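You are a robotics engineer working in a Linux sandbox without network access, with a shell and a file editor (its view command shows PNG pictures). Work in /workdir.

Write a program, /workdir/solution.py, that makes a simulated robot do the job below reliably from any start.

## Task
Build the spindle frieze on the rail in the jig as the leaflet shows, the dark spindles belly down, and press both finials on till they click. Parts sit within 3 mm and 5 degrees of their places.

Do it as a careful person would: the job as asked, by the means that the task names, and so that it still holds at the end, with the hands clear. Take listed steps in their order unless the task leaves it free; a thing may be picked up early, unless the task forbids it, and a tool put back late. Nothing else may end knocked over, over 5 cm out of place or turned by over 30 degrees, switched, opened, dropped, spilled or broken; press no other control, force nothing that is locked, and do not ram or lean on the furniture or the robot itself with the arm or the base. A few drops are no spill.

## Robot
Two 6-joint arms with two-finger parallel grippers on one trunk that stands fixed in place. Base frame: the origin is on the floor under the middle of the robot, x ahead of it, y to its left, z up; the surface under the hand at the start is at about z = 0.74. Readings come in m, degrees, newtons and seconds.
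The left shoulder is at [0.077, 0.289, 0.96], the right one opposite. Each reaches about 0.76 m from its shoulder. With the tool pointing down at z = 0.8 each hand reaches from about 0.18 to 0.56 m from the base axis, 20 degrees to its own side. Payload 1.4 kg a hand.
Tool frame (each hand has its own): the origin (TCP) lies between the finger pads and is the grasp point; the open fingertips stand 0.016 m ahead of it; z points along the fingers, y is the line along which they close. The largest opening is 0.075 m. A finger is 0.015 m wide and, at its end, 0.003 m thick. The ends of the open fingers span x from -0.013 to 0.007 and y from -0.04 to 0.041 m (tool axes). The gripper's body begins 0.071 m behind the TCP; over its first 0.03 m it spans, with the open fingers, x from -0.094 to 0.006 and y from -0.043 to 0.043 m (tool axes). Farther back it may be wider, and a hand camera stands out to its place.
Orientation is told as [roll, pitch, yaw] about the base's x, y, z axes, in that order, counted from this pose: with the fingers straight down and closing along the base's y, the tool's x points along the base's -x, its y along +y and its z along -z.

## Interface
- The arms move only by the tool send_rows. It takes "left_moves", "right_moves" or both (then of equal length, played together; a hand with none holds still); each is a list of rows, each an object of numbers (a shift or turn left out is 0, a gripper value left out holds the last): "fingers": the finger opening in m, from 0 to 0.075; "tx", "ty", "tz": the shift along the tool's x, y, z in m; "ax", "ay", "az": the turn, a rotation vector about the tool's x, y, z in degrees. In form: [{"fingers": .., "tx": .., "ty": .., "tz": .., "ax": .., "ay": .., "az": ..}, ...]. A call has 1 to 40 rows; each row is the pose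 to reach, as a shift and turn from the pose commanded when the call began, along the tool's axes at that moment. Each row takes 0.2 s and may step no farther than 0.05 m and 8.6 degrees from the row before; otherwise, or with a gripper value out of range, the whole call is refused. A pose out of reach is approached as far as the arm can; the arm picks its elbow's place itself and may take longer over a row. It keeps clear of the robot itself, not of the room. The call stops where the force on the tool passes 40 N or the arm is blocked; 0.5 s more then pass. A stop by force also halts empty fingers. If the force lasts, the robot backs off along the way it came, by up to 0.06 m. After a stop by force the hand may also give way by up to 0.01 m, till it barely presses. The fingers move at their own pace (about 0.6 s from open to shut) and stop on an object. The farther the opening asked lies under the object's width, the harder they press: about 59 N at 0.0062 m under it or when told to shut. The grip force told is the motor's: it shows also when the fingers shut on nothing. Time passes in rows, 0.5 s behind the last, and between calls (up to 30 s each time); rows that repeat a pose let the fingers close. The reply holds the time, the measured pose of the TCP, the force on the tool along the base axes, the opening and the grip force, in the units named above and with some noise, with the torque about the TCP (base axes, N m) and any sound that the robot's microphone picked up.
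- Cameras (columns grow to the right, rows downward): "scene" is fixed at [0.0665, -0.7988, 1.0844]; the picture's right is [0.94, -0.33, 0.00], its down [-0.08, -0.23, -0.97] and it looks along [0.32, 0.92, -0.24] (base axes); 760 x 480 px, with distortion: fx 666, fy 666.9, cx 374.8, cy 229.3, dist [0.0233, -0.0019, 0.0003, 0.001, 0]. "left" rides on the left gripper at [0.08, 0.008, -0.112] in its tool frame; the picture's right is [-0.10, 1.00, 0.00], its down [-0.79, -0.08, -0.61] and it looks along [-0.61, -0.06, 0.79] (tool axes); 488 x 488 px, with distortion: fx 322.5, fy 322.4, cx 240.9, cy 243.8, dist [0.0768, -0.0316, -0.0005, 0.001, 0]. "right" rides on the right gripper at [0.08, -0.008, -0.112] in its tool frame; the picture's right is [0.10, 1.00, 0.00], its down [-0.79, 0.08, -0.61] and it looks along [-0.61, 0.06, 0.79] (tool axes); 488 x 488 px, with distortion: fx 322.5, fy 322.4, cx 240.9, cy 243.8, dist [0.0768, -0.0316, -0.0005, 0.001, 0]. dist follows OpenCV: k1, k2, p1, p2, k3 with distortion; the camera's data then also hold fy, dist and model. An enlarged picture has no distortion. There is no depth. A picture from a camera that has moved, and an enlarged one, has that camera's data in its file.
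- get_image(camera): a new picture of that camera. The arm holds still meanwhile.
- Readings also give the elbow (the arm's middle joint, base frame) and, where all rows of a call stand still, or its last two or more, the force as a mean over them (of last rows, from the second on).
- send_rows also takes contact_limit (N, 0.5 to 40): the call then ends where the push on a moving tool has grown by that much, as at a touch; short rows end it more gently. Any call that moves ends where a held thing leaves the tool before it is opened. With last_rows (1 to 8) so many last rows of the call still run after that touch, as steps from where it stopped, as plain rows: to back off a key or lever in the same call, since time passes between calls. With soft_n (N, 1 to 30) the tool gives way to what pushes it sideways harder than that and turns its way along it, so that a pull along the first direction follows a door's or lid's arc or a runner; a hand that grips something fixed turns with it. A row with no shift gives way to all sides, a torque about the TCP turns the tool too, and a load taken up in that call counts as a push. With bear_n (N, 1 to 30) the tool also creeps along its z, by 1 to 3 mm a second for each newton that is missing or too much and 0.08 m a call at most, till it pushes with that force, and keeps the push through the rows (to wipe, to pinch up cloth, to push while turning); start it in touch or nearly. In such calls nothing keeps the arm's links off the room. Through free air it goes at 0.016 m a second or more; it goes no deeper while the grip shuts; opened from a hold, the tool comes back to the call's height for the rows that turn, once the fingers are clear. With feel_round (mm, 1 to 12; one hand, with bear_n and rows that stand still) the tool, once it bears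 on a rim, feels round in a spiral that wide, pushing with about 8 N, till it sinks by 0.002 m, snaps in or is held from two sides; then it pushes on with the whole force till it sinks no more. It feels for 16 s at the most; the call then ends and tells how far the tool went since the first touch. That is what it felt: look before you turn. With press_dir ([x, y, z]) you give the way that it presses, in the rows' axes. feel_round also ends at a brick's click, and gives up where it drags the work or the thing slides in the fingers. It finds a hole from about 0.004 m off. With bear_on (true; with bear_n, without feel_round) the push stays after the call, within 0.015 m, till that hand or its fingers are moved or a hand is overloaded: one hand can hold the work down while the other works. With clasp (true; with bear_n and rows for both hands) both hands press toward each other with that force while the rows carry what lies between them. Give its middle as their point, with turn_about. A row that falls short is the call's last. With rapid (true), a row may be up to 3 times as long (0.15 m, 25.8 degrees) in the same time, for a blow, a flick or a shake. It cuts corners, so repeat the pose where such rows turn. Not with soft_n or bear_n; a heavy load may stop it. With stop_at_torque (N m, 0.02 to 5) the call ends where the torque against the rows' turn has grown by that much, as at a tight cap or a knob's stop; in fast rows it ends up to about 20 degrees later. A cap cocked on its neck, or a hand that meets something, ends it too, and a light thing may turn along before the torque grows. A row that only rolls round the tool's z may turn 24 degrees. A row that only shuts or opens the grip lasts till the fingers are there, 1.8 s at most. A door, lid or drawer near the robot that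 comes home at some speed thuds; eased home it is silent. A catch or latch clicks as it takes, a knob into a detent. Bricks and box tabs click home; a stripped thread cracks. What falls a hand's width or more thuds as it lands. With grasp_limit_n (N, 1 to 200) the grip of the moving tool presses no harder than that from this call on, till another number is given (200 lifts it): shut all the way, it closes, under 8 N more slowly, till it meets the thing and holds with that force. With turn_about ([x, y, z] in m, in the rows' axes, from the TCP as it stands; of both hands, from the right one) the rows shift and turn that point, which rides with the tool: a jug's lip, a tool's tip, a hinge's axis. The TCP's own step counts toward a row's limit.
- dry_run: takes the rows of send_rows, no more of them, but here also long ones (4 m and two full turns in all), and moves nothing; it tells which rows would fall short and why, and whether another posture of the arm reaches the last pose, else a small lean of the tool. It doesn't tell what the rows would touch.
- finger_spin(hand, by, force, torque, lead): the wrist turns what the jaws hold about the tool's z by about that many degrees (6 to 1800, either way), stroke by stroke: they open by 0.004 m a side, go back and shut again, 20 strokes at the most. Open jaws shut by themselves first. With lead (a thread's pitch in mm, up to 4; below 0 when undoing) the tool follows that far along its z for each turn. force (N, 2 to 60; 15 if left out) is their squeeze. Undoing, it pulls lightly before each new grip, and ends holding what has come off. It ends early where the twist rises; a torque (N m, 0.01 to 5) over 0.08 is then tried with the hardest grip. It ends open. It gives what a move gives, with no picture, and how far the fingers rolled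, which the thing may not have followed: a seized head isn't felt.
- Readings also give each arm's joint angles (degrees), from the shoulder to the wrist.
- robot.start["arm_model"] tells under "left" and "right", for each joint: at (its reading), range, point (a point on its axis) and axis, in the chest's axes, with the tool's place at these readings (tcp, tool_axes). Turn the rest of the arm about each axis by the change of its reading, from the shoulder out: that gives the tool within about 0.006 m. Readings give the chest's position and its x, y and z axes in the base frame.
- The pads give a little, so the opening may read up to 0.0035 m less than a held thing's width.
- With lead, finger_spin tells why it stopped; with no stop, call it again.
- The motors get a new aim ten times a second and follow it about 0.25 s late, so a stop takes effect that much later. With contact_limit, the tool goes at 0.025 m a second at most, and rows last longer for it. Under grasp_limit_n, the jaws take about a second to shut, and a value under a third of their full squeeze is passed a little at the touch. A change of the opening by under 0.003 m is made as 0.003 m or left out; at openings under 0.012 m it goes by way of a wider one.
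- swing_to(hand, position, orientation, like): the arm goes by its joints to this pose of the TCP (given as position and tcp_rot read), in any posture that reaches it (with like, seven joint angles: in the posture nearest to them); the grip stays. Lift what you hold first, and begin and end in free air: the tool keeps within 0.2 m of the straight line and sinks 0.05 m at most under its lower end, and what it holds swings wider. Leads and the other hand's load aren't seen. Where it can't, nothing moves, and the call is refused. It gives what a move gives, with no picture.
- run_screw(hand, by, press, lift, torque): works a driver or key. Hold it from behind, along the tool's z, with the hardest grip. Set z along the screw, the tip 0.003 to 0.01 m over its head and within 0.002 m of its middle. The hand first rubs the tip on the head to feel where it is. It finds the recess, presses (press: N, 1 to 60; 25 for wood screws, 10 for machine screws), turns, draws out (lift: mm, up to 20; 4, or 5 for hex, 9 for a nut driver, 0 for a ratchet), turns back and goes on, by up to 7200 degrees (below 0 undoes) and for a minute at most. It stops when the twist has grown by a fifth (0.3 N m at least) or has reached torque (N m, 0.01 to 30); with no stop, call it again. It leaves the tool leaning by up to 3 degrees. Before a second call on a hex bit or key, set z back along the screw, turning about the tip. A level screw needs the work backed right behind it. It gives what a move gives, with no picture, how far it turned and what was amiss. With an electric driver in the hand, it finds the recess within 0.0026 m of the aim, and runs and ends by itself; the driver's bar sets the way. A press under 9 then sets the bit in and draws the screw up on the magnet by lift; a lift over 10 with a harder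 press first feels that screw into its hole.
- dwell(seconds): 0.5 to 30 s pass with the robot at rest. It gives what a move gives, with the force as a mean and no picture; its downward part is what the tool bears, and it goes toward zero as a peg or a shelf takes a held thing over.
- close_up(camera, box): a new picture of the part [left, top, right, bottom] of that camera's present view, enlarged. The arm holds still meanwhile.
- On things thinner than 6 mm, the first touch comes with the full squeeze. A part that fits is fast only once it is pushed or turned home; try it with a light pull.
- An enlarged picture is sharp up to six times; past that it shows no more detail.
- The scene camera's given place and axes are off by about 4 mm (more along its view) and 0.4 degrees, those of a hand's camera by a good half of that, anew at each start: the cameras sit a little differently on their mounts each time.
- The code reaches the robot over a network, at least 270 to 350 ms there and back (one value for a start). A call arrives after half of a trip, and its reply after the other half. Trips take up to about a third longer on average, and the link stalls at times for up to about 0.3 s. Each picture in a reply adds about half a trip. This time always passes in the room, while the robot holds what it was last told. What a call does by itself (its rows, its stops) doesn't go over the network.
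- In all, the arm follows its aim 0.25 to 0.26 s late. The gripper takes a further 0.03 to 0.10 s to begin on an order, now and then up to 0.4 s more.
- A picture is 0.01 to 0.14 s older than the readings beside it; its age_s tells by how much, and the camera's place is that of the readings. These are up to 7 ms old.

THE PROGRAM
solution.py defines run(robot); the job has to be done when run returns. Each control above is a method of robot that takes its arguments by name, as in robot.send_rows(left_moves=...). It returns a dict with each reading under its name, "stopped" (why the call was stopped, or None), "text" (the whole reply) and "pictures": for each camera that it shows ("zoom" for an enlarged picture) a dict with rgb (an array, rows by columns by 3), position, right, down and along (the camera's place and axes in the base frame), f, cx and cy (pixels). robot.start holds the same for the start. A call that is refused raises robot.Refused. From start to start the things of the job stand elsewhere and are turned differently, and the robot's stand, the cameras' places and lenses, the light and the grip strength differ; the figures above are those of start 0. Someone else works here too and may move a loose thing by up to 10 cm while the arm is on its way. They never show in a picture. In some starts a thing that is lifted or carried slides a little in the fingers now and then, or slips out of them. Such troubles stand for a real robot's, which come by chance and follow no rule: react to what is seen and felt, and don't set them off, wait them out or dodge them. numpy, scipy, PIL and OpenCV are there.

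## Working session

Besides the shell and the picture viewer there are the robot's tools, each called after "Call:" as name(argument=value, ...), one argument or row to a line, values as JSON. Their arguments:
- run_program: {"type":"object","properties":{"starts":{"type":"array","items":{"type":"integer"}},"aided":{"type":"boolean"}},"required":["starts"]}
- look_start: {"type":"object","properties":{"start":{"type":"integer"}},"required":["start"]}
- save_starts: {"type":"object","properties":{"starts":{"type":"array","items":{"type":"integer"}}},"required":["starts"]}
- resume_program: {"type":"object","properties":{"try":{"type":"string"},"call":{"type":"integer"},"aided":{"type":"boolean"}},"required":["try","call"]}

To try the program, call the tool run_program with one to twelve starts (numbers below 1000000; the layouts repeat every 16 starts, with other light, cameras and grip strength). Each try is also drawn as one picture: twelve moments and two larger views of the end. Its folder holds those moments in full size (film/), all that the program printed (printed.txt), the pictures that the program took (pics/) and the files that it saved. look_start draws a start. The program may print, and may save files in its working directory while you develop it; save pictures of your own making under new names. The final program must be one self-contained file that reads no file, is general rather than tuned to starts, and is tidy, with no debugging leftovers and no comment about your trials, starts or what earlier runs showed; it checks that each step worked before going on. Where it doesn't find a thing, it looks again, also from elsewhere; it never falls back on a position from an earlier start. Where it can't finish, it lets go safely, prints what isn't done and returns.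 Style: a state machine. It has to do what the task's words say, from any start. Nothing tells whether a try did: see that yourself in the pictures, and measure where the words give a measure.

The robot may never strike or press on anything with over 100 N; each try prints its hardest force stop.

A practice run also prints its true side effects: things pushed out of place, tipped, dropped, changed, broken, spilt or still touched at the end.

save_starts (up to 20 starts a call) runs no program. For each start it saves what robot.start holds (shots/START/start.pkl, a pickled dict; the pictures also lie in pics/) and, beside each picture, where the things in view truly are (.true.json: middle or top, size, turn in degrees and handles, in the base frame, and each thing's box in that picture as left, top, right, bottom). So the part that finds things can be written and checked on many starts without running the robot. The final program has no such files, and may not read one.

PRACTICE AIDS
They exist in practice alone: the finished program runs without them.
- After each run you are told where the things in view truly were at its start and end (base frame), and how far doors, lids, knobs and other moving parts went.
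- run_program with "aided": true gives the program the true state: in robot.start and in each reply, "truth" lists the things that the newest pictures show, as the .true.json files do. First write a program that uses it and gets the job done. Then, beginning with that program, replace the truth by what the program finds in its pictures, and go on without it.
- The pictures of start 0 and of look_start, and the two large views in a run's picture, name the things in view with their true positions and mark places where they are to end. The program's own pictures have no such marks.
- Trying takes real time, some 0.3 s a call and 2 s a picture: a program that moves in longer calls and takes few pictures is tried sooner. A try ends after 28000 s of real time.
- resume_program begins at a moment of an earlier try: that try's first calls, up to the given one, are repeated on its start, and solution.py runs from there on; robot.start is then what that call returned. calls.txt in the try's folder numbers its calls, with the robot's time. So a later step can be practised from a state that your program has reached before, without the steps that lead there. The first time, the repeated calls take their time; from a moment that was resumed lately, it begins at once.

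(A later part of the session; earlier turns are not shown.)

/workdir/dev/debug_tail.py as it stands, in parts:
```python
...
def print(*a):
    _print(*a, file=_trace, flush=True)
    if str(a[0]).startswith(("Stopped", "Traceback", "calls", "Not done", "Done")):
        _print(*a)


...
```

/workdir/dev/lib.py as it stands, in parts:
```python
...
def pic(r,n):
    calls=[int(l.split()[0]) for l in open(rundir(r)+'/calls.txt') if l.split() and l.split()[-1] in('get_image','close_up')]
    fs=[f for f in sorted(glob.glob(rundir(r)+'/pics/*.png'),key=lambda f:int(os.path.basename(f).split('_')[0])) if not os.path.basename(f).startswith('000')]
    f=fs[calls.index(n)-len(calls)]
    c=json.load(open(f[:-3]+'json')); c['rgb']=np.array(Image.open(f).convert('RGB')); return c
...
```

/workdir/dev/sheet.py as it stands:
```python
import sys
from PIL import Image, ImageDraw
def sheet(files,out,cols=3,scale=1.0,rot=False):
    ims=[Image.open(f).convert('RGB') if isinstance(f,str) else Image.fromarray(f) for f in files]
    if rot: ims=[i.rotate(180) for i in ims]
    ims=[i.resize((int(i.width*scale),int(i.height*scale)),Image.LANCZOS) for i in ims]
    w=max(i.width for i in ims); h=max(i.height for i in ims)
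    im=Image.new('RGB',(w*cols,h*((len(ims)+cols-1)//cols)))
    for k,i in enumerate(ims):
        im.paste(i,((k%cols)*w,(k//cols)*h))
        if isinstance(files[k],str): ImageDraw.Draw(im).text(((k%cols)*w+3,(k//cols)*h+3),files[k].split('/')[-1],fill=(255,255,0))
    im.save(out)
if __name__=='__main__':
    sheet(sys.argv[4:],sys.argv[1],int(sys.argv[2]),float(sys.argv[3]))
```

```bash
cd /workdir && cat src/c_vision.py src/f_bench.py
```

```text
# ---------------------------------------------------------------- pictures

class View:
    """One picture, its lens, and the pose T of its camera (x right, y down, z along)."""

    def __init__(self, picture, arm):
        self.arm, self.placed = arm, False      # whose camera took it; whether T was found in the picture
        self.rgb = np.asarray(picture["rgb"], np.float32)[..., :3]
        self.smooth = cv2.GaussianBlur(self.rgb, (0, 0), 0.6)
        self.height, self.width = self.rgb.shape[:2]
        self.f = np.array([picture["f"], picture.get("fy", picture["f"])], float)
        self.centre = np.array([picture["cx"], picture["cy"]], float)
        self.dist = np.array(picture.get("dist", np.zeros(5)), float)
        axes = np.c_[picture["right"], picture["down"], picture["along"]]
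        self.read = pose(picture["position"], Rotation.from_matrix(axes).as_matrix())
        self.T = self.read.copy()
        self.blocked = np.zeros((self.height, self.width), np.uint8)

    def lens(self, local):
        depth = np.maximum(local[:, 2], 1e-3)
        x, y = local[:, 0] / depth, local[:, 1] / depth
        k1, k2, p1, p2, k3 = self.dist
        r2 = np.minimum(x * x + y * y, 1.6)
        s = 1 + r2 * (k1 + r2 * (k2 + r2 * k3))
        bent = np.c_[x * s + 2 * p1 * x * y + p2 * (r2 + 2 * x * x), y * s + p1 * (r2 + 2 * y * y) + 2 * p2 * x * y]
        return self.centre + self.f * bent

    def pixels(self, points):
        return self.lens(apply(inverse(self.T), np.atleast_2d(points)))

    def block(self, local, margin):
        """Marks the outline of points (camera frame) as showing the robot itself."""
        local = local[local[:, 2] > 5 * MM]
        if len(local) >= 3:
            hull = cv2.convexHull(np.clip(self.lens(local), -4000, 4000).astype(np.int32))
            cv2.fillConvexPoly(self.blocked, hull, 1)
            cv2.polylines(self.blocked, [hull], True, 1, int(2 * margin) + 1)

    def shows(self, uv, border=4):
        u, v = np.round(np.clip(uv, -1, 5000)).astype(int).T
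        inside = (u >= border) & (v >= border) & (u < self.width - border) & (v < self.height - border)
        return inside & (self.blocked[np.clip(v, 0, self.height - 1), np.clip(u, 0, self.width - 1)] == 0)

    def sample(self, image, uv):
        flat = uv.reshape(-1, 2).astype(np.float32)
        flat = np.vstack([flat, np.zeros((-len(flat) % 256, 2), np.float32)]).reshape(-1, 256, 2)
        values = cv2.remap(image, flat, None, cv2.INTER_LINEAR, borderMode=cv2.BORDER_REPLICATE)
        return values.reshape(-1, *image.shape[2:])[:uv.size // 2].reshape(uv.shape[:-1] + image.shape[2:])


def first_hit(bodies, eye, rays):
    """For each ray: its parameter at the first hit, the body's index (-1: none) and the surface."""
    t, who, surface = np.full(len(rays), np.inf), np.full(len(rays), -1), np.zeros(len(rays), int)
    for k, body in enumerate(bodies):
        depth, face = body.hit(eye, rays)
        nearer = depth < t
        t, who, surface = np.minimum(t, depth), np.where(nearer, k, who), np.where(nearer, face, surface)
    return t, who, surface


PLAIN, ON_GREEN, HOLE = range(3)


class Edges:
    """The edges of some bodies that a view should show, as short pieces.

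    A piece is the rim of a dark hole, wood against the green table, or a plain
    step in colour.  Its normal points out of the hole or toward the green.
    """

    def __init__(self, view, bodies, wanted, spacing=4.0):
        self.view, self.bodies = view, bodies
        eye, found = view.T[:3, 3], []
        for k, body in enumerate(bodies):
            if body in wanted:
                P, S, hole = body.outline(eye)
                uv = view.pixels(P)
                shown = length(view.pixels(P + S) - uv) * view.shows(uv)
                keep = np.diff(np.floor(np.cumsum(shown * np.where(hole, 2, 1)) / spacing), prepend=0) > 0
                found.append((P[keep], S[keep], hole[keep], np.full(keep.sum(), k)))
        P, S, hole, owner = (np.concatenate(column) for column in zip(*found))
        distance = length(P - eye)
        across = unit(np.cross(P - eye, S))
        pixel = across * (distance / view.f[0])[:, None]
        rays = (P - eye)[None] + np.array([-3, -1.2, 0, 1.2, 3])[:, None, None] * pixel[None]
        t, who, surface = (a.reshape(5, -1) for a in first_hit(bodies, eye, rays.reshape(-1, 3)))
        face = who * 1024 + surface
        ahead = (1 - t) * distance
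        hidden = (ahead[2] > 2.5 * MM) | ((ahead > 4 * MM) & (who != owner)).any(axis=0)
        is_edge = (face[1] != face[3]) | (np.abs(np.minimum(t[1], 9) - np.minimum(t[3], 9)) * distance > 6 * MM)
        own = (who[1] == owner) | (who[3] == owner)
        table = np.isin(who, [k for k, body in enumerate(bodies) if body.name == "table"])
        keep = ~hidden & own & (is_edge | hole)
        flip = np.where(table[1] & ~hole, -1.0, 1.0)[:, None]
        self.kind = np.where(hole, HOLE, np.where(table[1] | table[3], ON_GREEN, PLAIN))[keep]
        self.crowded = ((face[0] != face[1]) | (face[3] != face[4]))[keep]
        self.outer = ((who[1] != who[3]) | hole)[keep]
        self.owner = owner[keep]
        self.local = np.zeros((keep.sum(), 3, 3))
        triple = np.stack([P, P + unit(S) * 0.2 * MM, P + flip * across * 0.2 * MM], axis=1)[keep]
        for k in np.unique(self.owner):
            self.local[self.owner == k] = apply(inverse(bodies[k].T), triple[self.owner == k])

    def __len__(self):
        return len(self.owner)

    def of(self, body):
        return self.owner == self.bodies.index(body)

    def project(self):
        triple = np.zeros_like(self.local)
        for k in np.unique(self.owner):
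            triple[self.owner == k] = apply(self.bodies[k].T, self.local[self.owner == k])
        self.points = triple[:, 0]
        self.uv = self.view.pixels(self.points)
        self.tangent = unit(self.view.pixels(triple[:, 1]) - self.uv)
        normal = self.tangent[:, ::-1] * [1, -1]
        self.normal = normal * np.sign(np.sum(normal * (self.view.pixels(triple[:, 2]) - self.uv), axis=1))[:, None]

    def jacobian(self, mover):
        """How the pieces' pixels (n x 2) change with a twist of the camera or of one body."""
        G = np.stack([self.view.pixels(self.points + e * 1e-5) - self.uv for e in np.eye(3)], axis=2) / 1e-5
        J = np.concatenate([G, np.cross((self.points - mover.T[:3, 3])[:, None], G)], axis=2)
        return -J if mover is self.view else J * self.of(mover)[:, None, None]

    def response(self, slope):
        """Strength of each piece's kind of edge, from the colour's slope along its normal."""
        kind = self.kind.reshape(-1, *[1] * (slope.ndim - 2))
        red, green, blue = np.moveaxis(slope, -1, 0)
        plain = np.sqrt((red + green + blue) ** 2 / 9 + 0.7 * (red - green) ** 2 + 0.3 * (green - blue) ** 2)
        return np.where(kind == ON_GREEN, green - red, np.where(kind == HOLE, (red + green + blue) / 3, plain))

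    def measure(self, reach):
        """Offset along the normal to the best edge near each piece, and how clear that edge is (0 to 1)."""
        n = int(4 * reach) + 5
        offsets = np.arange(-n, n + 1) * 0.5
        uv = (self.uv[:, None, None] + offsets[None, :, None, None] * self.normal[:, None, None]
              + np.array([-1.3, 0, 1.3])[None, None, :, None] * self.tangent[:, None, None])
        colour = self.view.sample(self.view.smooth, uv).mean(axis=2)
        strength = self.response((colour[:, 4:] + colour[:, 3:-1] - colour[:, 1:-3] - colour[:, :-4]) / 3)
        left, mid, right = strength[:, :-2], strength[:, 1:-1], strength[:, 2:]
        offsets = offsets[3:-3]
        score = np.where((mid >= left) & (mid > right), mid, 0) * np.exp(-0.5 * (offsets / reach) ** 2)
        row, best = np.arange(len(self)), score.argmax(axis=1)
        left, mid, right = left[row, best], mid[row, best], right[row, best]
        offset = offsets[best] + 0.25 * (right - left) / np.maximum(2 * mid - left - right, 1e-6)
        clear = np.clip((mid - 1.2) / 3.0, 0, 1) * (score[row, best] > 0)
        return np.clip(offset, -n, n), clear

    def support(self, holes_only=False):
        """Share of the outer edges that the picture shows where they should be, and their count."""
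        chosen = self.kind == HOLE if holes_only else self.outer
        if not chosen.any():
            return 0.0, 0
        self.project()
        offset, clear = self.measure(1.0)
        return float(np.mean(((np.abs(offset) < 1.2) & (clear > 0.3))[chosen])), int(chosen.sum())


def search(edges, mover, cov, rng, count=2500):
    """Moves the camera or a body to the best match of edges anywhere within its covariance."""
    edges.project()
    view, J = edges.view, edges.jacobian(mover) @ np.linalg.cholesky(cov)
    Jn = np.einsum("ni,nij->nj", edges.normal, J)
    leverage = np.einsum("ni,ij,nj->n", Jn, np.linalg.inv(Jn.T @ Jn / 400 + np.eye(6)), Jn)
    weight = np.sqrt(leverage) * np.where(edges.kind == PLAIN, 0.5, 1.0) * np.where(edges.outer, 1.0, 0.5)
    pick = rng.choice(len(edges), 350, p=weight / weight.sum())
    uv, normal, J, Jn, kind = edges.uv[pick], edges.normal[pick], J[pick], Jn[pick], edges.kind[pick]
    metric, axes = np.linalg.eigh(Jn.T @ Jn / len(pick))
    size = np.sqrt(metric.sum())
    tries = np.vstack([np.zeros(6), 1.25 * rng.standard_normal((count if size > 3 else count // 5, 6))])
    blur = float(np.clip(size / 4, 1.2, 4.0))
    while True:
        smooth = cv2.GaussianBlur(view.rgb, (0, 0), blur)
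        channels = cv2.merge([smooth[..., 1] - smooth[..., 0], smooth.mean(axis=2)])
        slopes = cv2.merge([cv2.Sobel(channels, cv2.CV_32F, *d, scale=blur / 8) for d in ((1, 0), (0, 1))])
        slopes[view.blocked > 0] = 0
        at = uv + (J.reshape(-1, 6) @ tries.T).T.reshape(len(tries), -1, 2)
        g = view.sample(slopes, at)
        green = g[..., 0] * normal[:, 0] + g[..., 2] * normal[:, 1]
        light = g[..., 1] * normal[:, 0] + g[..., 3] * normal[:, 1]
        match = np.where(kind == ON_GREEN, green / 12, np.where(kind == HOLE, light, np.hypot(light, green)) / 8)
        score = np.tanh(match).mean(axis=1) - 0.002 * np.sum(tries ** 2, axis=1)
        elite = tries[np.argsort(-score)[:24]]
        if blur <= 1.0:
            break
        step = np.minimum(0.6, 0.6 * blur / np.sqrt(np.maximum(metric, 1e-9)))
        tries = np.vstack([elite, np.repeat(elite, 20, axis=0) + (rng.standard_normal((480, 6)) * step) @ axes.T])
        blur *= 0.8
    mover.T = moved(mover.T, np.linalg.cholesky(cov) @ elite[0])


def refine(edges, mover, mean, cov, reaches):
    """Robust least squares on the edges; returns the information that they hold on the mover's twist."""
    prior, information = np.linalg.inv(cov), np.zeros((6, 6))
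    for reach in reaches:
        edges.project()
        offset, clear = edges.measure(reach)
        J = np.einsum("ni,nij->nj", edges.normal, edges.jacobian(mover))
        trust = clear * np.where(edges.crowded, 0.3, 1.0) * np.where(edges.outer, 1.0, 0.5)
        trust /= 0.45 ** 2 * max(1.0, np.sqrt(trust.sum() / 40))
        pull, step = prior @ twist_between(mover.T, mean), np.zeros(6)
        for _ in range(5):
            weight = trust / (1 + ((offset - J @ step) / (0.5 * reach)) ** 2) ** 2
            information = J.T @ (J * weight[:, None])
            step = np.linalg.solve(information + prior, J.T @ (weight * offset) + pull)
        mover.T = moved(mover.T, step)
    return information


def fit(view, bodies, wanted, mover, cov, rng):
    """Fits the pose of the camera or of one body to the edges of the wanted bodies.

    Returns the edges at the fitted pose and the information that they gave.
    """
    mean, information = mover.T.copy(), np.zeros((6, 6))
    for stage in range(3):
        edges = Edges(view, bodies, wanted)
        if len(edges) < 12:
            break
        if stage == 0:
            search(edges, mover, cov, rng)
        else:
            information = refine(edges, mover, mean, cov, (2.5, 2.0, 1.5) if stage < 2 else (1.5, 1.0, 1.0))
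    return edges, information


# ---------------------------------------------------------------- finding things anywhere on the table

CELL = 2.5 * MM
FLOOR_PLAN = np.stack(np.meshgrid(np.arange(0.12, 0.78, CELL), np.arange(-0.55, 0.55, CELL), indexing="ij"), axis=-1)


def laid_flat(view, height, known):
    """The picture as a plan at one height: 1 for wood, -1 for green, 0 where unseen or a known body is."""
    points = np.c_[FLOOR_PLAN.reshape(-1, 2), np.full(FLOOR_PLAN.size // 2, height)]
    uv = view.pixels(points)
    seen = view.shows(uv)
    seen[seen] = first_hit(known, view.T[:3, 3], points[seen] - view.T[:3, 3])[1] < 0
    red, green, _ = view.sample(cv2.GaussianBlur(view.rgb, (0, 0), 1.0), np.clip(uv, -9, 999)).T
    return (seen * np.tanh((red - green) / (red + green + 10) / 0.06)).reshape(FLOOR_PLAN.shape[:2]).astype(np.float32)


def spot(plan, shapes, yaws):
    """Where, and turned how, the shapes match a plan best: (score, pose) for each yaw, the best first."""
    half = int(max(length(apply(shape.T, shape.skin)[:, :2]).max() for shape in shapes) / CELL) + 7
    cells = np.mgrid[-half:half + 1, -half:half + 1].reshape(2, -1).T * CELL
    upright = first_hit(shapes, 50 * UP, np.c_[cells, np.full(len(cells), -50)])[1] >= 0
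    upright = upright.reshape(2 * half + 1, -1).astype(np.float32)
    found = []
    for yaw in yaws:
        inside = cv2.warpAffine(upright, cv2.getRotationMatrix2D((half, half), yaw / DEG, 1), upright.shape)
        around = cv2.dilate(inside, np.ones((11, 11))) - inside
        score = cv2.filter2D(plan, -1, inside / inside.sum() - around / around.sum(), borderType=cv2.BORDER_CONSTANT)
        best = np.unravel_index(score.argmax(), score.shape)
        found.append((float(score[best]), pose((*FLOOR_PLAN[best], TABLE_HEIGHT), turn(yaw * UP))))
    return sorted(found, key=lambda match: -match[0])


# ---------------------------------------------------------------- what is where

def keep_out(T, *box):
    return Body("keep out", [Box(*box)], T=T)


class Bench:
    """The bench as the robot knows it, and the ways of looking at it."""

    def __init__(self, arms, rng):
        self.arms, self.rng = arms, rng
        self.stand = Body("stand", [Box(270, 900, 500, 865, x=35)]
                          + [Box(130, 130, 865, 1150, x=55, y=y) for y in (300, -300)])
        self.T, self.fixed, self.zones = None, [], []
        self.parts, self.settled = [], []       # settled parts stand in a hole, so their place is exact

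    def set_frame(self, T):
        self.T = T
        self.fixed = [make(name, T) for name in ("table", "jig", "racks")]
        leaflet = T @ place(72, 0, 0) @ pose(axes=turn([0, 33 * DEG, 0]))
        self.zones = [keep_out(T, 800, 2000, -30, 0, 210, -660), keep_out(leaflet, 100, 680, 0, 330, 50, 0),
                      keep_out(T, 600, 300, 0, 90, 100, -580), keep_out(T, 600, 300, 0, 500, 100, 720)]

    def other(self, arm):
        return self.arms[1 - self.arms.index(arm)]

    def bodies(self, arm):
        """All that the arm's camera may see, the other hand included."""
        other = self.other(arm)
        width = other.opening / MM
        hand = Body("hand", WRIST + [Box(105, width + 48, -58, -25, x=-45), Box(50, width + 24, -25, 16, x=-17)],
                    T=other.tool())
        return self.fixed + self.parts + [self.stand, hand]

    def obstacles(self, arm, but=None):
        return [body for body in self.bodies(arm) + self.zones if body is not arm.load and body is not but]

    def look(self, arm, touching=False):
        """Takes a picture and places its camera by the fixed things in it."""
        view = arm.picture()
        self.place_camera(view, touching)
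        return view

    def place_camera(self, view, touching=False, slack=0.0):
        """Fits a view's camera to the things whose place is exact; returns whether that worked."""
        arm = view.arm
        predicted, load = view.T.copy(), arm.load
        if load is not None:
            load.T = arm.tool() @ arm.hold
        cov = 2 * arm.camera_doubt() + (spread(4, 1) if touching else spread(0.5 + slack / MM, 0.1 + slack * 60))
        edges, information = fit(view, self.bodies(arm), self.fixed[1:] + self.settled, view, cov, self.rng)
        share, count = edges.support()
        view.placed = share > 0.6 and count >= 40
        if not view.placed:
            view.T = predicted
        elif not touching and not slack:
            arm.learn(view, information, cov)
        if load is not None:
            load.T = view.T @ inverse(arm.mount) @ arm.hold
        return view.placed

    def locate(self, view, part, cov):
        """Fits a part to a picture; returns how well it matches, from 0 to 1."""
        bodies = [body for body in self.bodies(view.arm) if body is not part] + [part]
        edges, _ = fit(view, bodies, [part], part, cov, self.rng)
        share, count = edges.support()
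        if part.name == "top rail" and part.T[2, 3] < TABLE_HEIGHT + 5 * MM:
            holes, shown = edges.support(holes_only=True)       # its mortises tell how it lies lengthwise
            if shown >= 8 or part not in self.parts:
                share = min(share, holes + 0.2)
        return share * min(1.0, count / 24)

    def best_fit(self, view, part, options, least):
        """Fits a part from several starts, each a pose, a covariance and a bonus; keeps the best if it is good."""
        best, before = (least, part.T), part.T
        for part.T, cov, bonus in options:
            score = self.locate(view, part, cov)
            if score > least:
                best = max(best, (score + bonus, part.T), key=lambda match: match[0])
        part.T = best[1]
        return best[0] if part.T is not before else 0.0

    def follow_load(self, arm, eye, touching):
        """Looks with one arm's camera where the part in a hand truly is; returns whether that worked."""
        view, part = self.look(eye, touching), arm.load
        tool = view.T @ inverse(arm.mount) if eye is arm else arm.tool()
        lever = carried_over(part.T[:3, 3] - apply(tool, PAD * MM * UP))
        hand = spread(0.1, 0.05) if eye is arm else spread(1.5, 0.3)
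        firm, swung = (lever @ (hand + spread([shift, 0.5, shift], [0.5, swing, 0.5], tool[:3, :3])) @ lever.T
                       for shift, swing in ((0.5, 0.6), (2, 5)))
        slid = shifted(part.T, -5 * MM * UP), swung + spread([0, 0, 7], 0), 0
        seen = self.best_fit(view, part, [(part.T, firm, 0.03), slid], 0.55)
        arm.hold = inverse(tool) @ part.T
        return seen > 0 and view.placed

    def free(self, part):
        """Whether no other known part takes up the place of this one."""
        middle = apply(part.T, part.skin.mean(axis=0))[None]
        return all(other.distance(middle, 0.01)[0] > 4 * MM for other in self.parts if other is not part)

    def forget(self, part):
        self.parts = [other for other in self.parts if other is not part]
        self.settled = [other for other in self.settled if other is not part]

    def settle(self, part, T):
        self.forget(part)
        part.T = T
        self.parts.append(part)
        self.settled.append(part)

    def discover(self, view, name):
        """Looks in a picture for a loose part that isn't known yet, and returns it or None."""
        height = make(name).skin[:, 2].max()
        plan = laid_flat(view, TABLE_HEIGHT + 0.7 * height, self.bodies(view.arm)[1:])
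        if name == "top rail":
            guesses = [T for _, T in spot(plan, [make(name)], np.radians(np.arange(-90, 90, 3)))[:2]]
            cov = spread([4, 12, 0.2], [0.1, 0.1, 1.5], guesses[0][:3, :3])
        else:
            guesses = [T for _, T in spot(plan, [make(name)], [0])]
            guesses += [self.T @ place(x, -RACK_Y, RACK_TOP) for x in range(-135, 130, 14)]
            cov = spread([7, 8, 0.2], 0.1)
        best, found = 0.78, None
        for part in (make(name, T) for T in guesses):
            if view.shows(view.pixels(part.T[:3, 3]))[0] and self.free(part):
                score = self.locate(view, part, cov)
                if score > best and self.free(part):
                    best, found = score, part
        if found is not None:
            self.parts.append(found)
        return found

    def find_frame(self, arm):
        """Finds the jig and the racks in a picture taken from where the arm is."""
        self.fixed = []
        view = arm.picture()
        plan = laid_flat(view, TABLE_HEIGHT + 25 * MM, [self.stand])
        for _, T in spot(plan, [make("jig"), make("racks")], np.radians(np.arange(-20, 21, 2)))[:2]:
            self.set_frame(T)
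            view.T = arm.tool() @ arm.mount
            if self.place_camera(view, slack=8 * MM):
                seen, read = view.T @ inverse(arm.mount), arm.tool()
                # The wrist's roll is read too coarsely to tell a small turn of the bench.
                yaw = turn_vector(T[:3, :3])[2] + twist_between(seen, read)[5]
                yaw = np.sign(yaw) * max(abs(yaw) - 6 * DEG, 0.0)
                tool_on_bench = (inverse(T) @ seen)[:3, 3]
                origin = read[:3, 3] - turn(yaw * UP) @ tool_on_bench
                self.set_frame(pose((origin[0], origin[1], TABLE_HEIGHT), turn(yaw * UP)))
                view.T = arm.tool() @ arm.mount
                return self.place_camera(view)
        return False
```

```bash
cd /workdir && ls runs/022_start4108/pics | sed -n 1,400p | tr '\n' ' ' | cut -c1-5000; cat dev/lib.py | head -80
```

```text
000_left.json 000_left.png 000_right.json 000_right.png 000_scene.json 000_scene.png 004_left.json 004_left.png 006_left.json 006_left.png 009_left.json 009_left.png 013_right.json 013_right.png 016_right.json 016_right.png 018_right.json 018_right.png 021_right.json 021_right.png 025_left.json 025_left.png 028_left.json 028_left.png 030_left.json 030_left.png 033_left.json 033_left.png 035_left.json 035_left.png 037_left.json 037_left.png 040_left.json 040_left.png 043_left.json 043_left.png 046_left.json 046_left.png 048_left.json 048_left.png 051_left.json 051_left.png 053_left.json 053_left.png 057_left.json 057_left.png 060_left.json 060_left.png 062_left.json 062_left.png 064_left.json 064_left.png 067_left.json 067_left.png 070_left.json 070_left.png 073_left.json 073_left.png 075_left.json 075_left.png 077_left.json 077_left.png 080_left.json 080_left.png 083_left.json 083_left.png 086_left.json 086_left.png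 088_left.json 088_left.png 090_left.json 090_left.png 094_left.json 094_left.png 096_left.json 096_left.png 099_left.json 099_left.png 101_left.json 101_left.png 103_left.json 103_left.png 105_left.json 105_left.png 108_left.json 108_left.png 110_left.json 110_left.png 113_left.json 113_left.png 116_left.json 116_left.png 118_left.json 118_left.png 120_left.json 120_left.png 123_left.json 123_left.png 126_left.json 126_left.png 128_left.json 128_left.png 130_left.json 130_left.png 132_left.json 132_left.png 135_left.json 135_left.png 138_left.json 138_left.png 141_left.json 141_left.png 143_left.json 143_left.png 145_left.json 145_left.png 148_left.json 148_left.png 151_left.json 151_left.png 153_left.json 153_left.png 155_left.json 155_left.png 157_left.json 157_left.png 159_left.json 159_left.png 161_left.json 161_left.png 164_left.json 164_left.png 166_left.json 166_left.png 169_left.json 169_left.png 173_right.json 173_right.png 175_right.json 175_right.png 178_right.json 178_right.png 181_right.json 181_right.png 183_right.json 183_right.png 185_right.json 185_right.png 187_right.json 187_right.png 190_right.json 190_right.png 194_left.json 194_left.png 196_left.json 196_left.png 198_left.json 198_left.png 200_left.json 200_left.png 204_left.json 204_left.png 206_left.json 206_left.png 208_left.json 208_left.png 210_left.json 210_left.png 213_left.json 213_left.png 215_left.json 215_left.png 218_left.json 218_left.png 222_right.json 222_right.png 224_right.json 224_right.png 226_right.json 226_right.png 229_right.json 229_right.png 231_right.json 231_right.png 234_right.json 234_right.png 236_right.json 236_right.png 238_right.json 238_right.png 240_right.json 240_right.png 242_right.json 242_right.png 245_right.json 245_right.png 249_left.json 249_left.png 251_left.json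 251_left.png 254_right.json 254_right.png 258_left.json 258_left.png 260_left.json 260_left.png 263_right.json 263_right.png 266_left.json 266_left.png 269_left.json 269_left.png 271_left.json 271_left.png 273_left.json 273_left.png 276_left.json 276_left.png 281_left.json 281_left.png 284_left.json 284_left.png 286_left.json 286_left.png 288_left.json 288_left.png 290_left.json 290_left.png 292_left.json 292_left.png 294_left.json 294_left.png 297_left.json 297_left.png 299_left.json 299_left.png 302_right.json 302_right.png 305_left.json 305_left.png 307_left.json 307_left.png 310_left.json 310_left.png 312_left.json 312_left.png 314_left.json 314_left.png 316_left.json 316_left.png 318_left.json 318_left.png 320_left.json 320_left.png 323_left.json 323_left.png 325_left.json 325_left.png 327_left.json 327_left.png 329_left.json 329_left.png 331_left.json 331_left.png 333_left.json 333_left.png 335_left.json 335_left.png 339_right.json 339_right.png 342_left.json 342_left.png 344_left.json 344_left.png 346_left.json 346_left.png 348_left.json 348_left.png 351_left.json 351_left.png 353_left.json 353_left.png 355_left.json 355_left.png 357_left.json 357_left.png 359_left.json 359_left.png 
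import sys,pickle,time,glob,json,os
sys.path.insert(0,'/workdir/dev')
for f in sorted(glob.glob('/workdir/src/[a-z]_*.py')): exec(compile(open(f).read(),f,'exec'))
from PIL import Image
from sheet import sheet
np.set_printoptions(precision=2,suppress=True,linewidth=220)
def rundir(r): return sorted(glob.glob(f'/workdir/runs/{r}*'))[0]
def log(r): return pickle.load(open(rundir(r)+'/log.pkl','rb'))
def pic(r,n):
    calls=[int(l.split()[0]) for l in open(rundir(r)+'/calls.txt') if l.split() and l.split()[-1] in('get_image','close_up')]
    fs=[f for f in sorted(glob.glob(rundir(r)+'/pics/*.png'),key=lambda f:int(os.path.basename(f).split('_')[0])) if not os.path.basename(f).startswith('000')]
    f=fs[calls.index(n)-len(calls)]
    c=json.load(open(f[:-3]+'json')); c['rgb']=np.array(Image.open(f).convert('RGB')); return c
def overlay(r,n,L=None,s=1.5,crop=None,gain=1.3):
    L=L or log(r); rgb=pic(r,n)['rgb']; im=cv2.resize(np.clip(rgb*gain,0,255).astype(np.uint8),None,fx=s,fy=s,interpolation=cv2.INTER_CUBIC)
    ev=[e for e in L if e['n']==n and e['kind'] in('camera','locate')]; cams=[e for e in ev if e['kind']=='camera'][-1:]; locs=[e for e in ev if e['kind']=='locate']
    if len(locs)>3: locs=sorted(locs,key=lambda e:-e['score'])[:3]
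    txt=f'{n}'
    for e in cams+locs:
        if e['kind']=='camera':
            b=np.unpackbits(e['blocked'])[:rgb.shape[0]*rgb.shape[1]].reshape(rgb.shape[:2]); m=cv2.resize(b,im.shape[1::-1],interpolation=cv2.INTER_NEAREST)>0; im[m]=np.clip(im[m].astype(int)+[0,0,35],0,255)
            txt+=f" {e['side'][0]} {'ok' if e['placed'] else 'NOT'} {np.mean(e['edges'][2]) if len(e['edges'][2]) else 0:.2f}"
        else: txt+=f" | {e['name'][:4]} {e['score']:.2f}"
        for u,k,ok in zip(*e['edges']):
            x,y=np.round((u+.5)*s-.5).astype(int); im[max(y,0):y+2,max(x,0):x+2]=((0,255,255) if e['kind']=='camera' else (255,255,0)) if ok else (255,0,0)
    if crop: im=np.ascontiguousarray(im[int(crop[1]*s):int(crop[3]*s),int(crop[0]*s):int(crop[2]*s)])
    cv2.putText(im,txt,(4,im.shape[0]-6),0,.5,(255,255,255),1,cv2.LINE_AA)
    return im
def readpose(rep,h): return pose(rep[h+'_position'],Rotation.from_euler('xyz',rep[h+'_tcp_rot'],degrees=True).as_matrix()@np.diag([-1.,1,-1]))
LAYOUT={0:(.41,-.005),1:(.46,-.005),2:(.51,-.055),3:(.51,-.055),4:(.51,-.005),15:(.51,-.005),5:(.46,.045),6:(.51,.095),7:(.41,.045),8:(.46,.095),9:(.36,-.055),10:(.36,-.005),11:(.36,.095),12:(.41,.095),13:(.46,-.105),14:(.51,.045)}
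def offline(k):
    class R: start=pickle.load(open(f'/workdir/shots/{k}/start.pkl','rb'))
    job=Job(R); job.bench.set_frame(pose((*LAYOUT[k],.74))); return job
if __name__=='__main__':
    r=sys.argv[1]; L=log(r); ns=list(map(int,sys.argv[2:]))
    if not ns:
        for e in L:
            if e['kind']=='locate': print(e['n'],e['name'],'held' if e['held'] else '',round(e['score'],2),'at',(inverse(e['bench'])@e['T'])[:3,3]/MM,'moved',twist_between(e['before'],e['T'])/np.r_[[MM]*3,[DEG]*3],'err',e['err'])
    else:
        k=len(ns); sheet([overlay(r,n,L,s=1.5 if k<=4 else 1.0,crop=(0,0,488,400)) for n in ns],'/workdir/pics/a.png',2 if k<=4 else 3)
```

```bash
cd /workdir && cat > dev/raw.py <<'EOF'
import sys
sys.argv_=sys.argv; 
exec(open('/workdir/dev/lib.py').read().split("if __name__")[0])
r=sys.argv[1]; ns=list(map(int,sys.argv[2:]))
ims=[]
for n in ns:
    im=np.clip(pic(r,n)['rgb']*1.25,0,255).astype(np.uint8); im=cv2.resize(im,(366,366),interpolation=cv2.INTER_AREA)
    cv2.putText(im,str(n),(4,358),0,.6,(255,255,255),2,cv2.LINE_AA); ims.append(im)
sheet(ims,'/workdir/pics/a.png',4)
EOF
python3 dev/raw.py 022_start4108 209 212 215 217 220 223 225 228 231 233 235 237 240 245 247 249; sed -n 170,200p runs/022_start4108/calls.txt | tr '\n' ';'
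```

```text
170 323.1 s send_rows;171 323.4 s get_image;172 325.6 s send_rows;173 327.6 s send_rows;174 328.0 s get_image;175 338.4 s send_rows;176 338.7 s get_image;177 341.2 s send_rows;178 341.5 s get_image;179 343.7 s send_rows;180 344.1 s get_image;181 346.8 s send_rows;182 347.1 s get_image;183 350.1 s send_rows;184 350.5 s get_image;185 353.0 s send_rows;186 355.0 s send_rows;187 355.4 s get_image;188 362.4 s send_rows;189 366.6 s send_rows;190 366.9 s get_image;191 369.5 s send_rows;192 369.8 s get_image;193 371.8 s send_rows;194 372.1 s get_image;195 374.3 s send_rows;196 376.4 s send_rows;197 376.6 s get_image;198 383.3 s send_rows;199 383.6 s get_image;200 386.0 s send_rows;
```

View /workdir/pics/a.png

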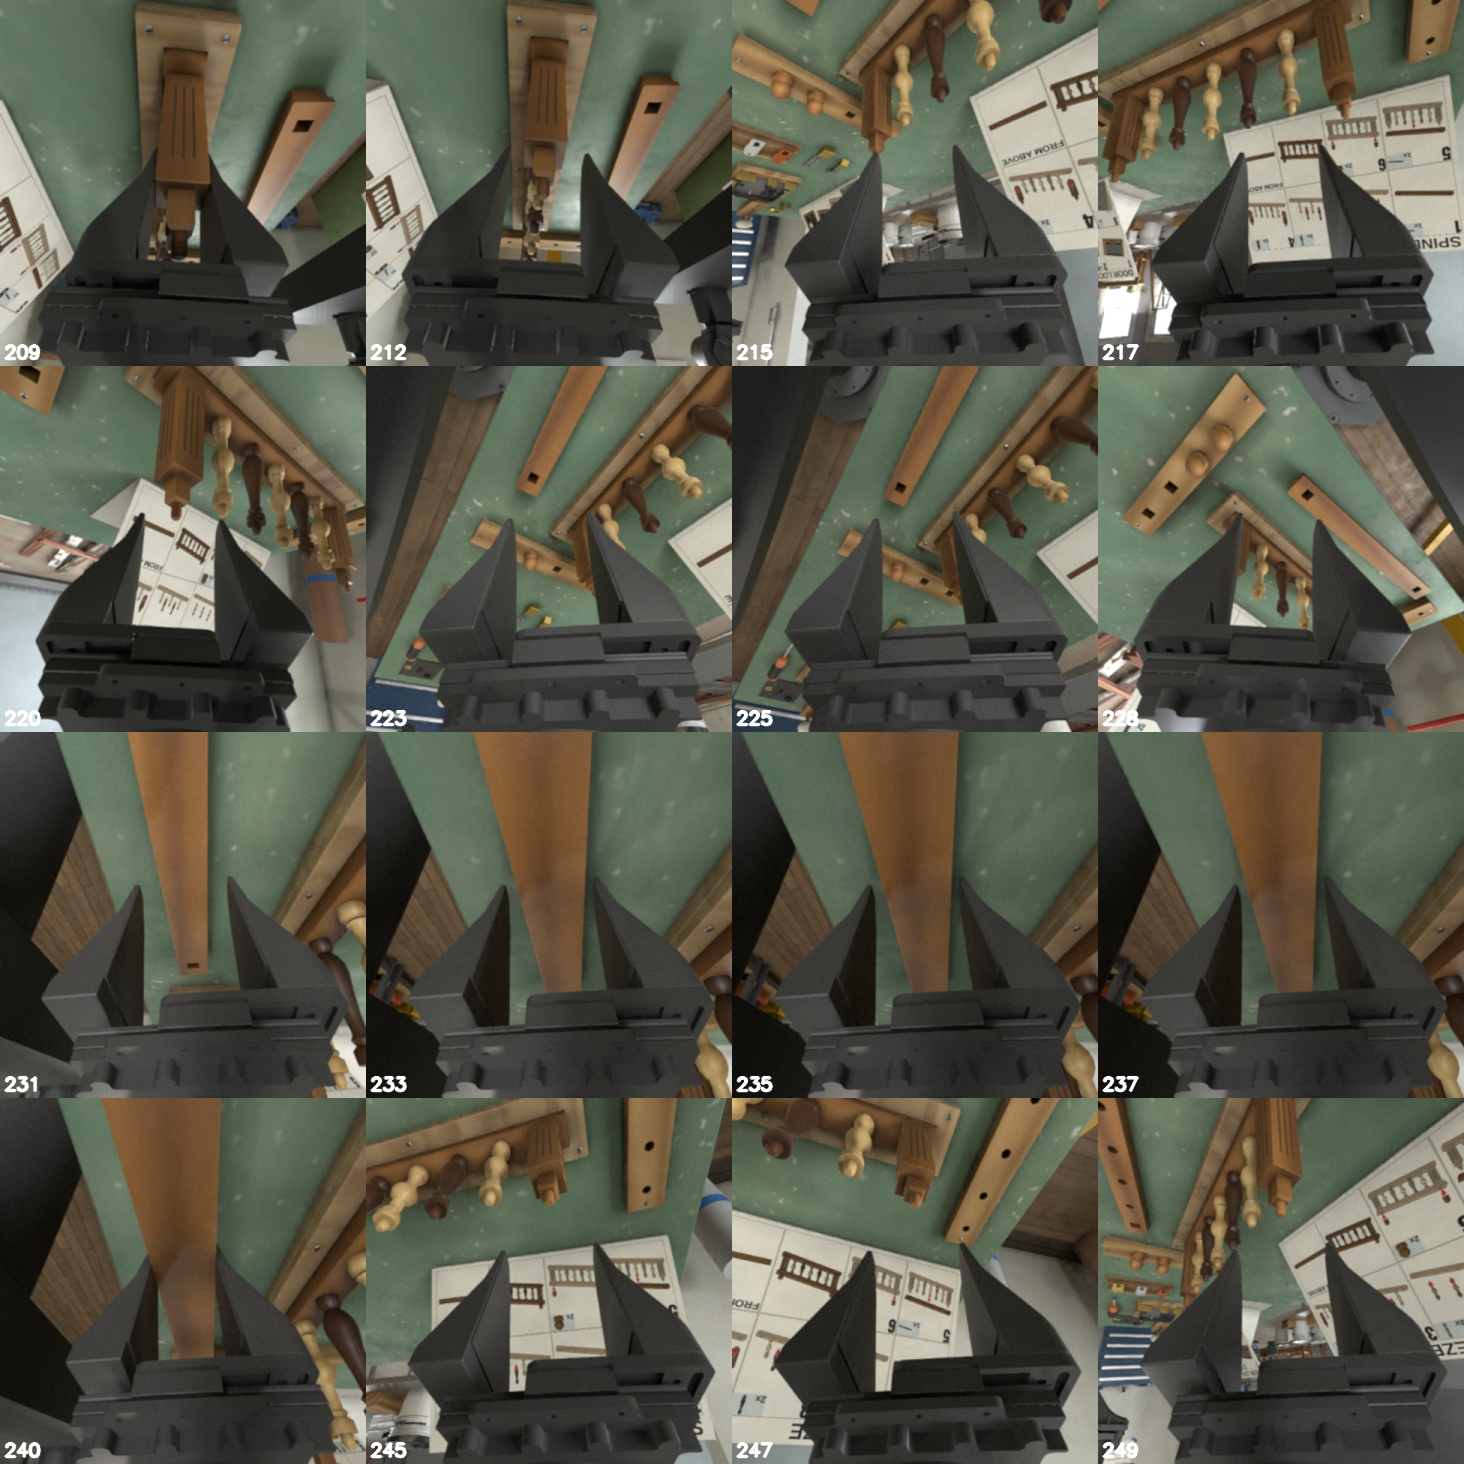

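```bash
cd /workdir && cat > solution.py <<'EOF'
def run(robot):
    print(robot.start["text"])
    r = robot.get_image(camera="scene")
    r = robot.get_image(camera="right")
    print(r.get("truth"))
EOF
sed -n 232,250p runs/023_start4108/calls.txt | tr '\n' ';'; cat dev/resume.py; cat dev/x11.py; cat dev/debug_tail.py; cat dev/build.sh
```

```text
232 443.1 s send_rows;233 443.4 s get_image;234 446.1 s send_rows;235 446.5 s get_image;236 448.5 s send_rows;237 448.8 s get_image;238 450.8 s send_rows;239 451.2 s get_image;240 453.3 s send_rows;241 455.8 s send_rows;242 456.1 s get_image;243 460.9 s send_rows;244 464.4 s send_rows;245 464.7 s get_image;246 465.5 s get_image;247 467.8 s send_rows;248 468.1 s get_image;249 470.4 s send_rows;250 470.8 s get_image;# usage: resume.py RUN CALL [experiment.py]  -> builds solution.py that resumes from that state
import sys,pickle,zlib,base64,glob,subprocess
L=pickle.load(open(sorted(glob.glob(f'/workdir/runs/{sys.argv[1]}*'))[0]+'/log.pkl','rb'))
S=[e for e in L if e['kind']=='state']; print('states at',[e['n'] for e in S])
s=[e for e in S if e['n']==int(sys.argv[2])][-1]; start=[e for e in L if e['kind']=='start'][0]['start']
subprocess.run(['/workdir/dev/build.sh'])
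with open('/workdir/solution.py','a') as f:
    f.write('\n_RESUME = %r\n'%base64.b64encode(zlib.compress(pickle.dumps((start,s)))))
    if len(sys.argv)>3: f.write(open(sys.argv[3]).read())

def _experiment(job):
    inner, state = Job.follow, dict(n=0)

    def follow(self, touching=False):
        if self.part.name == "top rail":
            state["n"] += 1
            if state["n"] == WHEN:
                print("   SLIP")
                self.arm.set_fingers(0.042)
                self.arm.set_fingers(0)
        return inner(self, touching)
    Job.follow = follow
    for seat in job.seats[-2:]:
        job.seats.remove(seat)
    job.run(job.choose)


# ================= practice-only instrumentation
import pickle, time, traceback, base64, zlib
_LOG = []
np.set_printoptions(precision=1, suppress=True, linewidth=200)
_locate, _place_camera = Bench.locate, Bench.place_camera
_print = print
_trace = open("trace.txt", "w")
_R = [None]
_U = np.r_[[MM] * 3, [DEG] * 3]


def print(*a):
    _print(*a, file=_trace, flush=True)
    if str(a[0]).startswith(("Stopped", "Traceback", "calls", "Not done", "Done")):
        _print(*a)


def _edges(view, bodies, wanted):
    try:
        e = Edges(view, bodies, wanted)
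        e.project()
        off, cl = e.measure(1.0)
        return e.uv.astype(np.float32), e.kind, (np.abs(off) < 1.2) & (cl > .3)
    except Exception:
        return np.zeros((0, 2)), np.zeros(0, int), np.zeros(0, bool)


def _truth_of(view, part, bench):
    name = {"post": "end post", "finial": "acorn finial"}.get(part.name, part.name)
    mid = {"post": 60, "finial": 18, "top rail": 11}.get(part.name, 50)
    truth = getattr(view, "truth", None) or []
    rail = [t for t in truth if t["name"] == "bottom rail"]
    if rail and not hasattr(Bench, "true_origin"):
        Bench.true_origin = np.array([*rail[0]["centre"][:2], .74])
    c = [np.array(t["centre"]) - Bench.true_origin for t in truth if t["name"] == name and "size" in t and hasattr(Bench, "true_origin")]
    if not c:
        return None
    mine = apply(inverse(bench.T) @ part.T, mid * MM * UP)
    return min((mine - x for x in c), key=length) / MM


def locate(self, view, part, cov, *a, **k):
    before = part.T.copy()
    out = _locate(self, view, part, cov, *a, **k)
    bodies = [b for b in self.bodies(view.arm) if b is not part] + [part]
    _LOG.append(dict(kind="locate", n=view.n, name=part.name, before=before, T=part.T.copy(), score=out, cov=cov, cam=view.T.copy(),
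                     edges=_edges(view, bodies, [part]), err=_truth_of(view, part, self), held=part is view.arm.load, bench=self.T))
    return out


def place_camera(self, view, *a, **k):
    before = view.T.copy()
    out = _place_camera(self, view, *a, **k)
    e = _edges(view, self.bodies(view.arm), self.fixed[1:] + self.settled)
    _LOG.append(dict(kind="camera", n=view.n, side=view.arm.side, before=before, T=view.T.copy(), placed=out, edges=e, bench=self.T,
                     blocked=np.packbits(view.blocked), mount=view.arm.mount, opening=view.arm.opening, angles=view.arm.angles, read=view.read,
                     world=[(b.name, b.T.copy(), b in self.settled) for b in self.parts], other=self.other(view.arm).tool(), truth=view.truth,
                     calibrated=view.arm.calibrated))
    if not out:
        print("   !! camera not placed, picture", view.n, len(e[0]), round(float(np.mean(e[2])), 2) if len(e[0]) else 0)
    return out


_picture, _misfit, _best_fit, _bear = Arm.picture, Kind.misfit, Bench.best_fit, Arm.bear_down


def picture(self):
    view = _picture(self)
    view.n, view.truth = self.robot.calls, self.robot.last.get("truth")
    return view


def misfit(self, part, T):
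    out = _misfit(self, part, T)
    print("      misfit %.1f up %.1f lean %.1f" % (out[0] / MM, out[1] / MM, out[2] / DEG))
    return out


def best_fit(self, view, part, options, least):
    k, before = len(_LOG), part.T
    out = _best_fit(self, view, part, options, least)
    scores = [round(e["score"], 2) for e in _LOG[k:] if e["kind"] == "locate"]
    err = _truth_of(view, part, self)
    print("    fit", view.n, view.arm.side[0], part.name, scores if len(scores) < 4 else sorted(scores)[-3:], "moved", twist_between(before, part.T) / _U if len(options) < 3 else "",
          "err", "" if err is None else err)
    return out


def bear_down(self, rest, depth):
    _bear(self, rest, depth)
    print("    bear", self.robot.calls, "F", self.force, "drift", twist_between(rest, self.read) / _U, "cmd", twist_between(self.read, self.commanded) / _U, self.opening)


Bench.locate, Bench.place_camera, Arm.picture, Kind.misfit, Bench.best_fit, Arm.bear_down = locate, place_camera, picture, misfit, best_fit, bear_down
_KNOWN = set()


class _Robot:
    def __init__(self, robot, start=None, calls=0):
        self._r, self.calls, self.start, self.Refused, self.last = robot, calls, start or robot.start, robot.Refused, robot.start

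    def __getattr__(self, name):
        def call(**kw):
            self.calls += 1
            self.last = r = getattr(self._r, name)(**kw)
            _LOG.append(dict(kind="call", n=self.calls, name=name, kw=kw, reply={k: v for k, v in r.items() if k not in ("pictures", "truth")}))
            odd = {k: v for k, v in r.items() if not k.startswith(("left", "right", "chest")) and k not in ("t", "text", "pictures", "truth", "taken", "stops so far") and v is not None}
            if odd:
                print("   [call %d: %s]" % (self.calls, str(odd)[:300]))
            return r
        return call


def _snapshot(job):
    b, idx = job.bench, lambda p: job.bench.parts.index(p) if p in job.bench.parts else None
    return dict(kind="state", n=job.robot.calls, T=b.T, parts=[(p.name, p.T, p in b.settled) for p in b.parts], part=idx(job.part), inspected=job.inspected,
                seats=[(idx(s.part), s.done, s.tries) for s in job.seats], last_seen=dict(job.last_seen), origin=getattr(Bench, "true_origin", None),
                arms=[{k: getattr(a, k) for k in ("errors", "doubt", "angles", "commanded", "mount", "calibrated", "read", "opening")} for a in job.arms])


def _restore(job, s):
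    b = job.bench
    b.set_frame(s["T"])
    b.parts = [make(name, T) for name, T, _ in s["parts"]]
    b.settled = [p for p, x in zip(b.parts, s["parts"]) if x[2]]
    job.part, job.inspected, job.last_seen = None if s["part"] is None else b.parts[s["part"]], s["inspected"], s["last_seen"]
    for seat, (i, done, tries) in zip(job.seats, s["seats"]):
        seat.part, seat.done, seat.tries = None if i is None else b.parts[i], done, tries
    for a, d in zip(job.arms, s["arms"]):
        a.__dict__.update(d)
    if s["origin"] is not None:
        Bench.true_origin = s["origin"]


def _wrap(name):
    inner = getattr(Job, name)

    def state(self):
        if name == "choose":
            _LOG.append(_snapshot(self))
        extra = ""
        if name == "approach":
            tool = self.part.T @ self.grip
            extra = "%s | %s tilt %.0f heading %.0f" % (self.seat, self.arm.side, np.degrees(np.arccos(-tool[2, 2])), np.degrees(np.arctan2(-tool[0, 1], tool[1, 1])))
            if self.seat.part is None and length(self.goal[:3, 3] - (self.bench.T @ self.seat.offset)[:3, 3]) > MM:
                extra += " stopover"
        if name == "lift":
            extra = "width %.1f" % (self.arm.opening / MM)
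        print(name.upper(), self.robot.calls, extra)
        return inner(self)
    setattr(Job, name, state)


for _name in "survey take_stock hunt missing choose approach close lift carry align lower release dropped take_back press check inspect give_up finish".split():
    if hasattr(Job, _name):
        _wrap(_name)


def run(robot):
    t0 = time.time()
    resume = globals().get("_RESUME")
    try:
        if resume:
            start, s = pickle.loads(zlib.decompress(base64.b64decode(resume)))
            robot = _Robot(robot, start, s["n"])
            job = Job(robot)
            _restore(job, s)
            globals().get("_experiment", lambda job: job.run(job.choose))(job)
        else:
            robot = _Robot(robot)
            start = {k: v for k, v in robot.start.items() if k != "truth"}
            start["pictures"] = {k: {**v, "rgb": np.zeros((4, 4, 3), np.uint8)} for k, v in start["pictures"].items()}
            _LOG.append(dict(kind="start", n=0, start=start))
            job = Job(robot)
            job.run(job.survey)
    except Exception:
        print(traceback.format_exc())
    finally:
        pickle.dump(_LOG, open("log.pkl", "wb"))
        print("calls", robot.calls, "real", round(time.time() - t0), "cpu", round(time.process_time()))
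#!/bin/bash
cd /workdir
python3 - <<'P'
import glob
open('solution.py','w').write('\n\n\n'.join(open(f).read().strip('\n') for f in sorted(glob.glob('src/[a-z]_*.py')))+'\n')
P
if [ "$1" != final ]; then cat dev/debug_tail.py >> solution.py; fi
python3 -c "import ast;ast.parse(open('solution.py').read())" && wc -l solution.py
```

Call:
resume_program(
  try="022_start4108",
  call=241,
  aided=true,
)

```text
start 4108: the program ran to its end; ended at 475 s after 2 calls; force stops 0; side effects: none; picture: runs/024_start4108/film.png
truly, at the start (base frame, m): top rail middle [0.277, 0.127, 0.751], turned -85.0 degrees; ball spindle middle [0.345, 0.365, 0.81], turned -90.0 degrees; vase spindle middle [0.29, 0.365, 0.81], turned -90.0 degrees; ball spindle middle [0.4, 0.365, 0.81], turned -90.0 degrees; vase spindle middle [0.455, 0.365, 0.81], turned -90.0 degrees; ball spindle middle [0.51, 0.365, 0.81], turned -90.0 degrees; end post middle [0.435, -0.175, 0.82], turned -90.0 degrees; acorn finial middle [0.321, -0.168, 0.778], turned -102.0 degrees; acorn finial middle [0.37, -0.17, 0.778], turned -81.0 degrees; bottom rail middle [0.41, 0.095, 0.763], turned -90.0 degrees; brass lever middle [0.288, -0.415, 0.755], turned -90.0 degrees
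truly, at the end (base frame, m): top rail middle [0.277, 0.101, 0.751], turned -78.0 degrees; ball spindle middle [0.41, -0.009, 0.824], turned -150.0 degrees; vase spindle middle [0.41, 0.043, 0.824], turned -135.0 degrees; ball spindle middle [0.41, 0.095, 0.824], turned -136.0 degrees; vase spindle middle [0.41, 0.147, 0.824], turned -135.0 degrees; end post middle [0.409, -0.061, 0.834], turned 0.0 degrees; acorn finial middle [0.321, -0.168, 0.778], turned -102.0 degrees; acorn finial middle [0.37, -0.17, 0.778], turned -81.0 degrees; bottom rail middle [0.41, 0.095, 0.763], turned -90.0 degrees; brass lever middle [0.288, -0.415, 0.755], turned -90.0 degrees; steel lever middle [0.345, -0.415, 0.755], turned -90.0 degrees; copper lever middle [0.401, -0.415, 0.755], turned -90.0 degrees; dead bolt middle [0.475, -0.394, 0.748], turned -90.0 degrees; leaflet middle [0.691, 0.19, 0.873], turned -94.0 degrees; latch bolt middle [0.535, -0.4, 0.747], turned -90.0 degrees; cross screwdriver middle [0.28, -0.635, 0.755], turned 90.0 degrees
1.0, 0.0, 0.0], [0.0, 1.0, 0.0], [0.0, 0.0, 1.0]]
heard: thud
stopped in row 8 (left hand): the held thing left the tool; the commanded pose is now the measured one
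[{'name': 'top rail', 'centre': [0.277, 0.101, 0.751], 'size': [0.364, 0.036, 0.022], 'yaw': -78.0, 'tilt': 180, 'foot_top_z': [0.74, 0.762]}, {'name': 'ball spindle', 'centre': [0.41, -0.009, 0.824], 'size': [0.024, 0.024, 0.122], 'yaw': -150.0, 'tilt': 0, 'foot_top_z': [0.763, 0.885]}, {'name': 'vase spindle', 'centre': [0.41, 0.043, 0.824], 'size': [0.024, 0.024, 0.122], 'yaw': -135.0, 'tilt': 0, 'foot_top_z': [0.763, 0.885]}, {'name': 'ball spindle', 'centre': [0.41, 0.095, 0.824], 'size': [0.024, 0.024, 0.122], 'yaw': -136.0, 'tilt': 0, 'foot_top_z': [0.763, 0.885]}, {'name': 'vase spindle', 'centre': [0.41, 0.147, 0.824], 'size': [0.024, 0.024, 0.122], 'yaw': -135.0, 'tilt': 0, 'foot_top_z': [0.763, 0.885]}, {'name': 'end post', 'centre': [0.409, -0.061, 0.834], 'size': [0.028, 0.028, 0.147], 'yaw': 0.0, 'tilt': 0, 'foot_top_z': [0.761, 0.908]}, {'name': 'acorn finial', 'centre': [0.321, -0.168, 0.778], 'size': [0.026, 0.026, 0.036], 'yaw': -102.0, 'tilt': 0, 'foot_top_z': [0.76, 0.796]}, {'name': 'acorn finial', 'centre': [0.37, -0.17, 0.778], 'size': [0.026, 0.026, 0.036], 'yaw': -81.0, 'tilt': 0, 'foot_top_z': [0.76, 0.796]}, {'name': 'bottom rail', 'centre': [0.41, 0.095, 0.763], 'size': [0.36, 0.032, 0.022], 'yaw': -90.0, 'tilt': 0, 'foot_top_z': [0.752, 0.774]}, {'name': 'brass lever', 'centre': [0.288, -0.415, 0.755], 'size': [0.079, 0.028, 0.003], 'yaw': -90.0, 'tilt': 0, 'foot_top_z': [0.754, 0.757]}, {'name': 'steel lever', 'centre': [0.345, -0.415, 0.755], 'size': [0.079, 0.026, 0.003], 'yaw': -90.0, 'tilt': 0, 'foot_top_z': [0.754, 0.757]}, {'name': 'copper lever', 'centre': [0.401, -0.415, 0.755], 'size': [0.079, 0.027, 0.003], 'yaw': -90.0, 'tilt': 0, 'foot_top_z': [0.754, 0.757]}, {'name': 'dead bolt', 'centre': [0.475, -0.394, 0.748], 'size': [0.131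, 0.026, 0.015], 'yaw': -90.0, 'tilt': 0, 'foot_top_z': [0.74, 0.755]}, {'name': 'leaflet', 'centre': [0.691, 0.19, 0.873], 'size': [0.42, 0.193, 0.265], 'yaw': -94.0, 'tilt': 0, 'foot_top_z': [0.74, 1.005]}, {'name': 'latch bolt', 'centre': [0.535, -0.4, 0.747], 'size': [0.084, 0.022, 0.014], 'yaw': -90.0, 'tilt': 0, 'foot_top_z': [0.74, 0.755]}, {'name': 'cross screwdriver', 'centre': [0.28, -0.635, 0.755], 'size': [0.204, 0.034, 0.031], 'yaw': 90.0, 'tilt': 0, 'foot_top_z': [0.74, 0.771], 'handles': [[0.28, -0.691, 0.755]]}]
```

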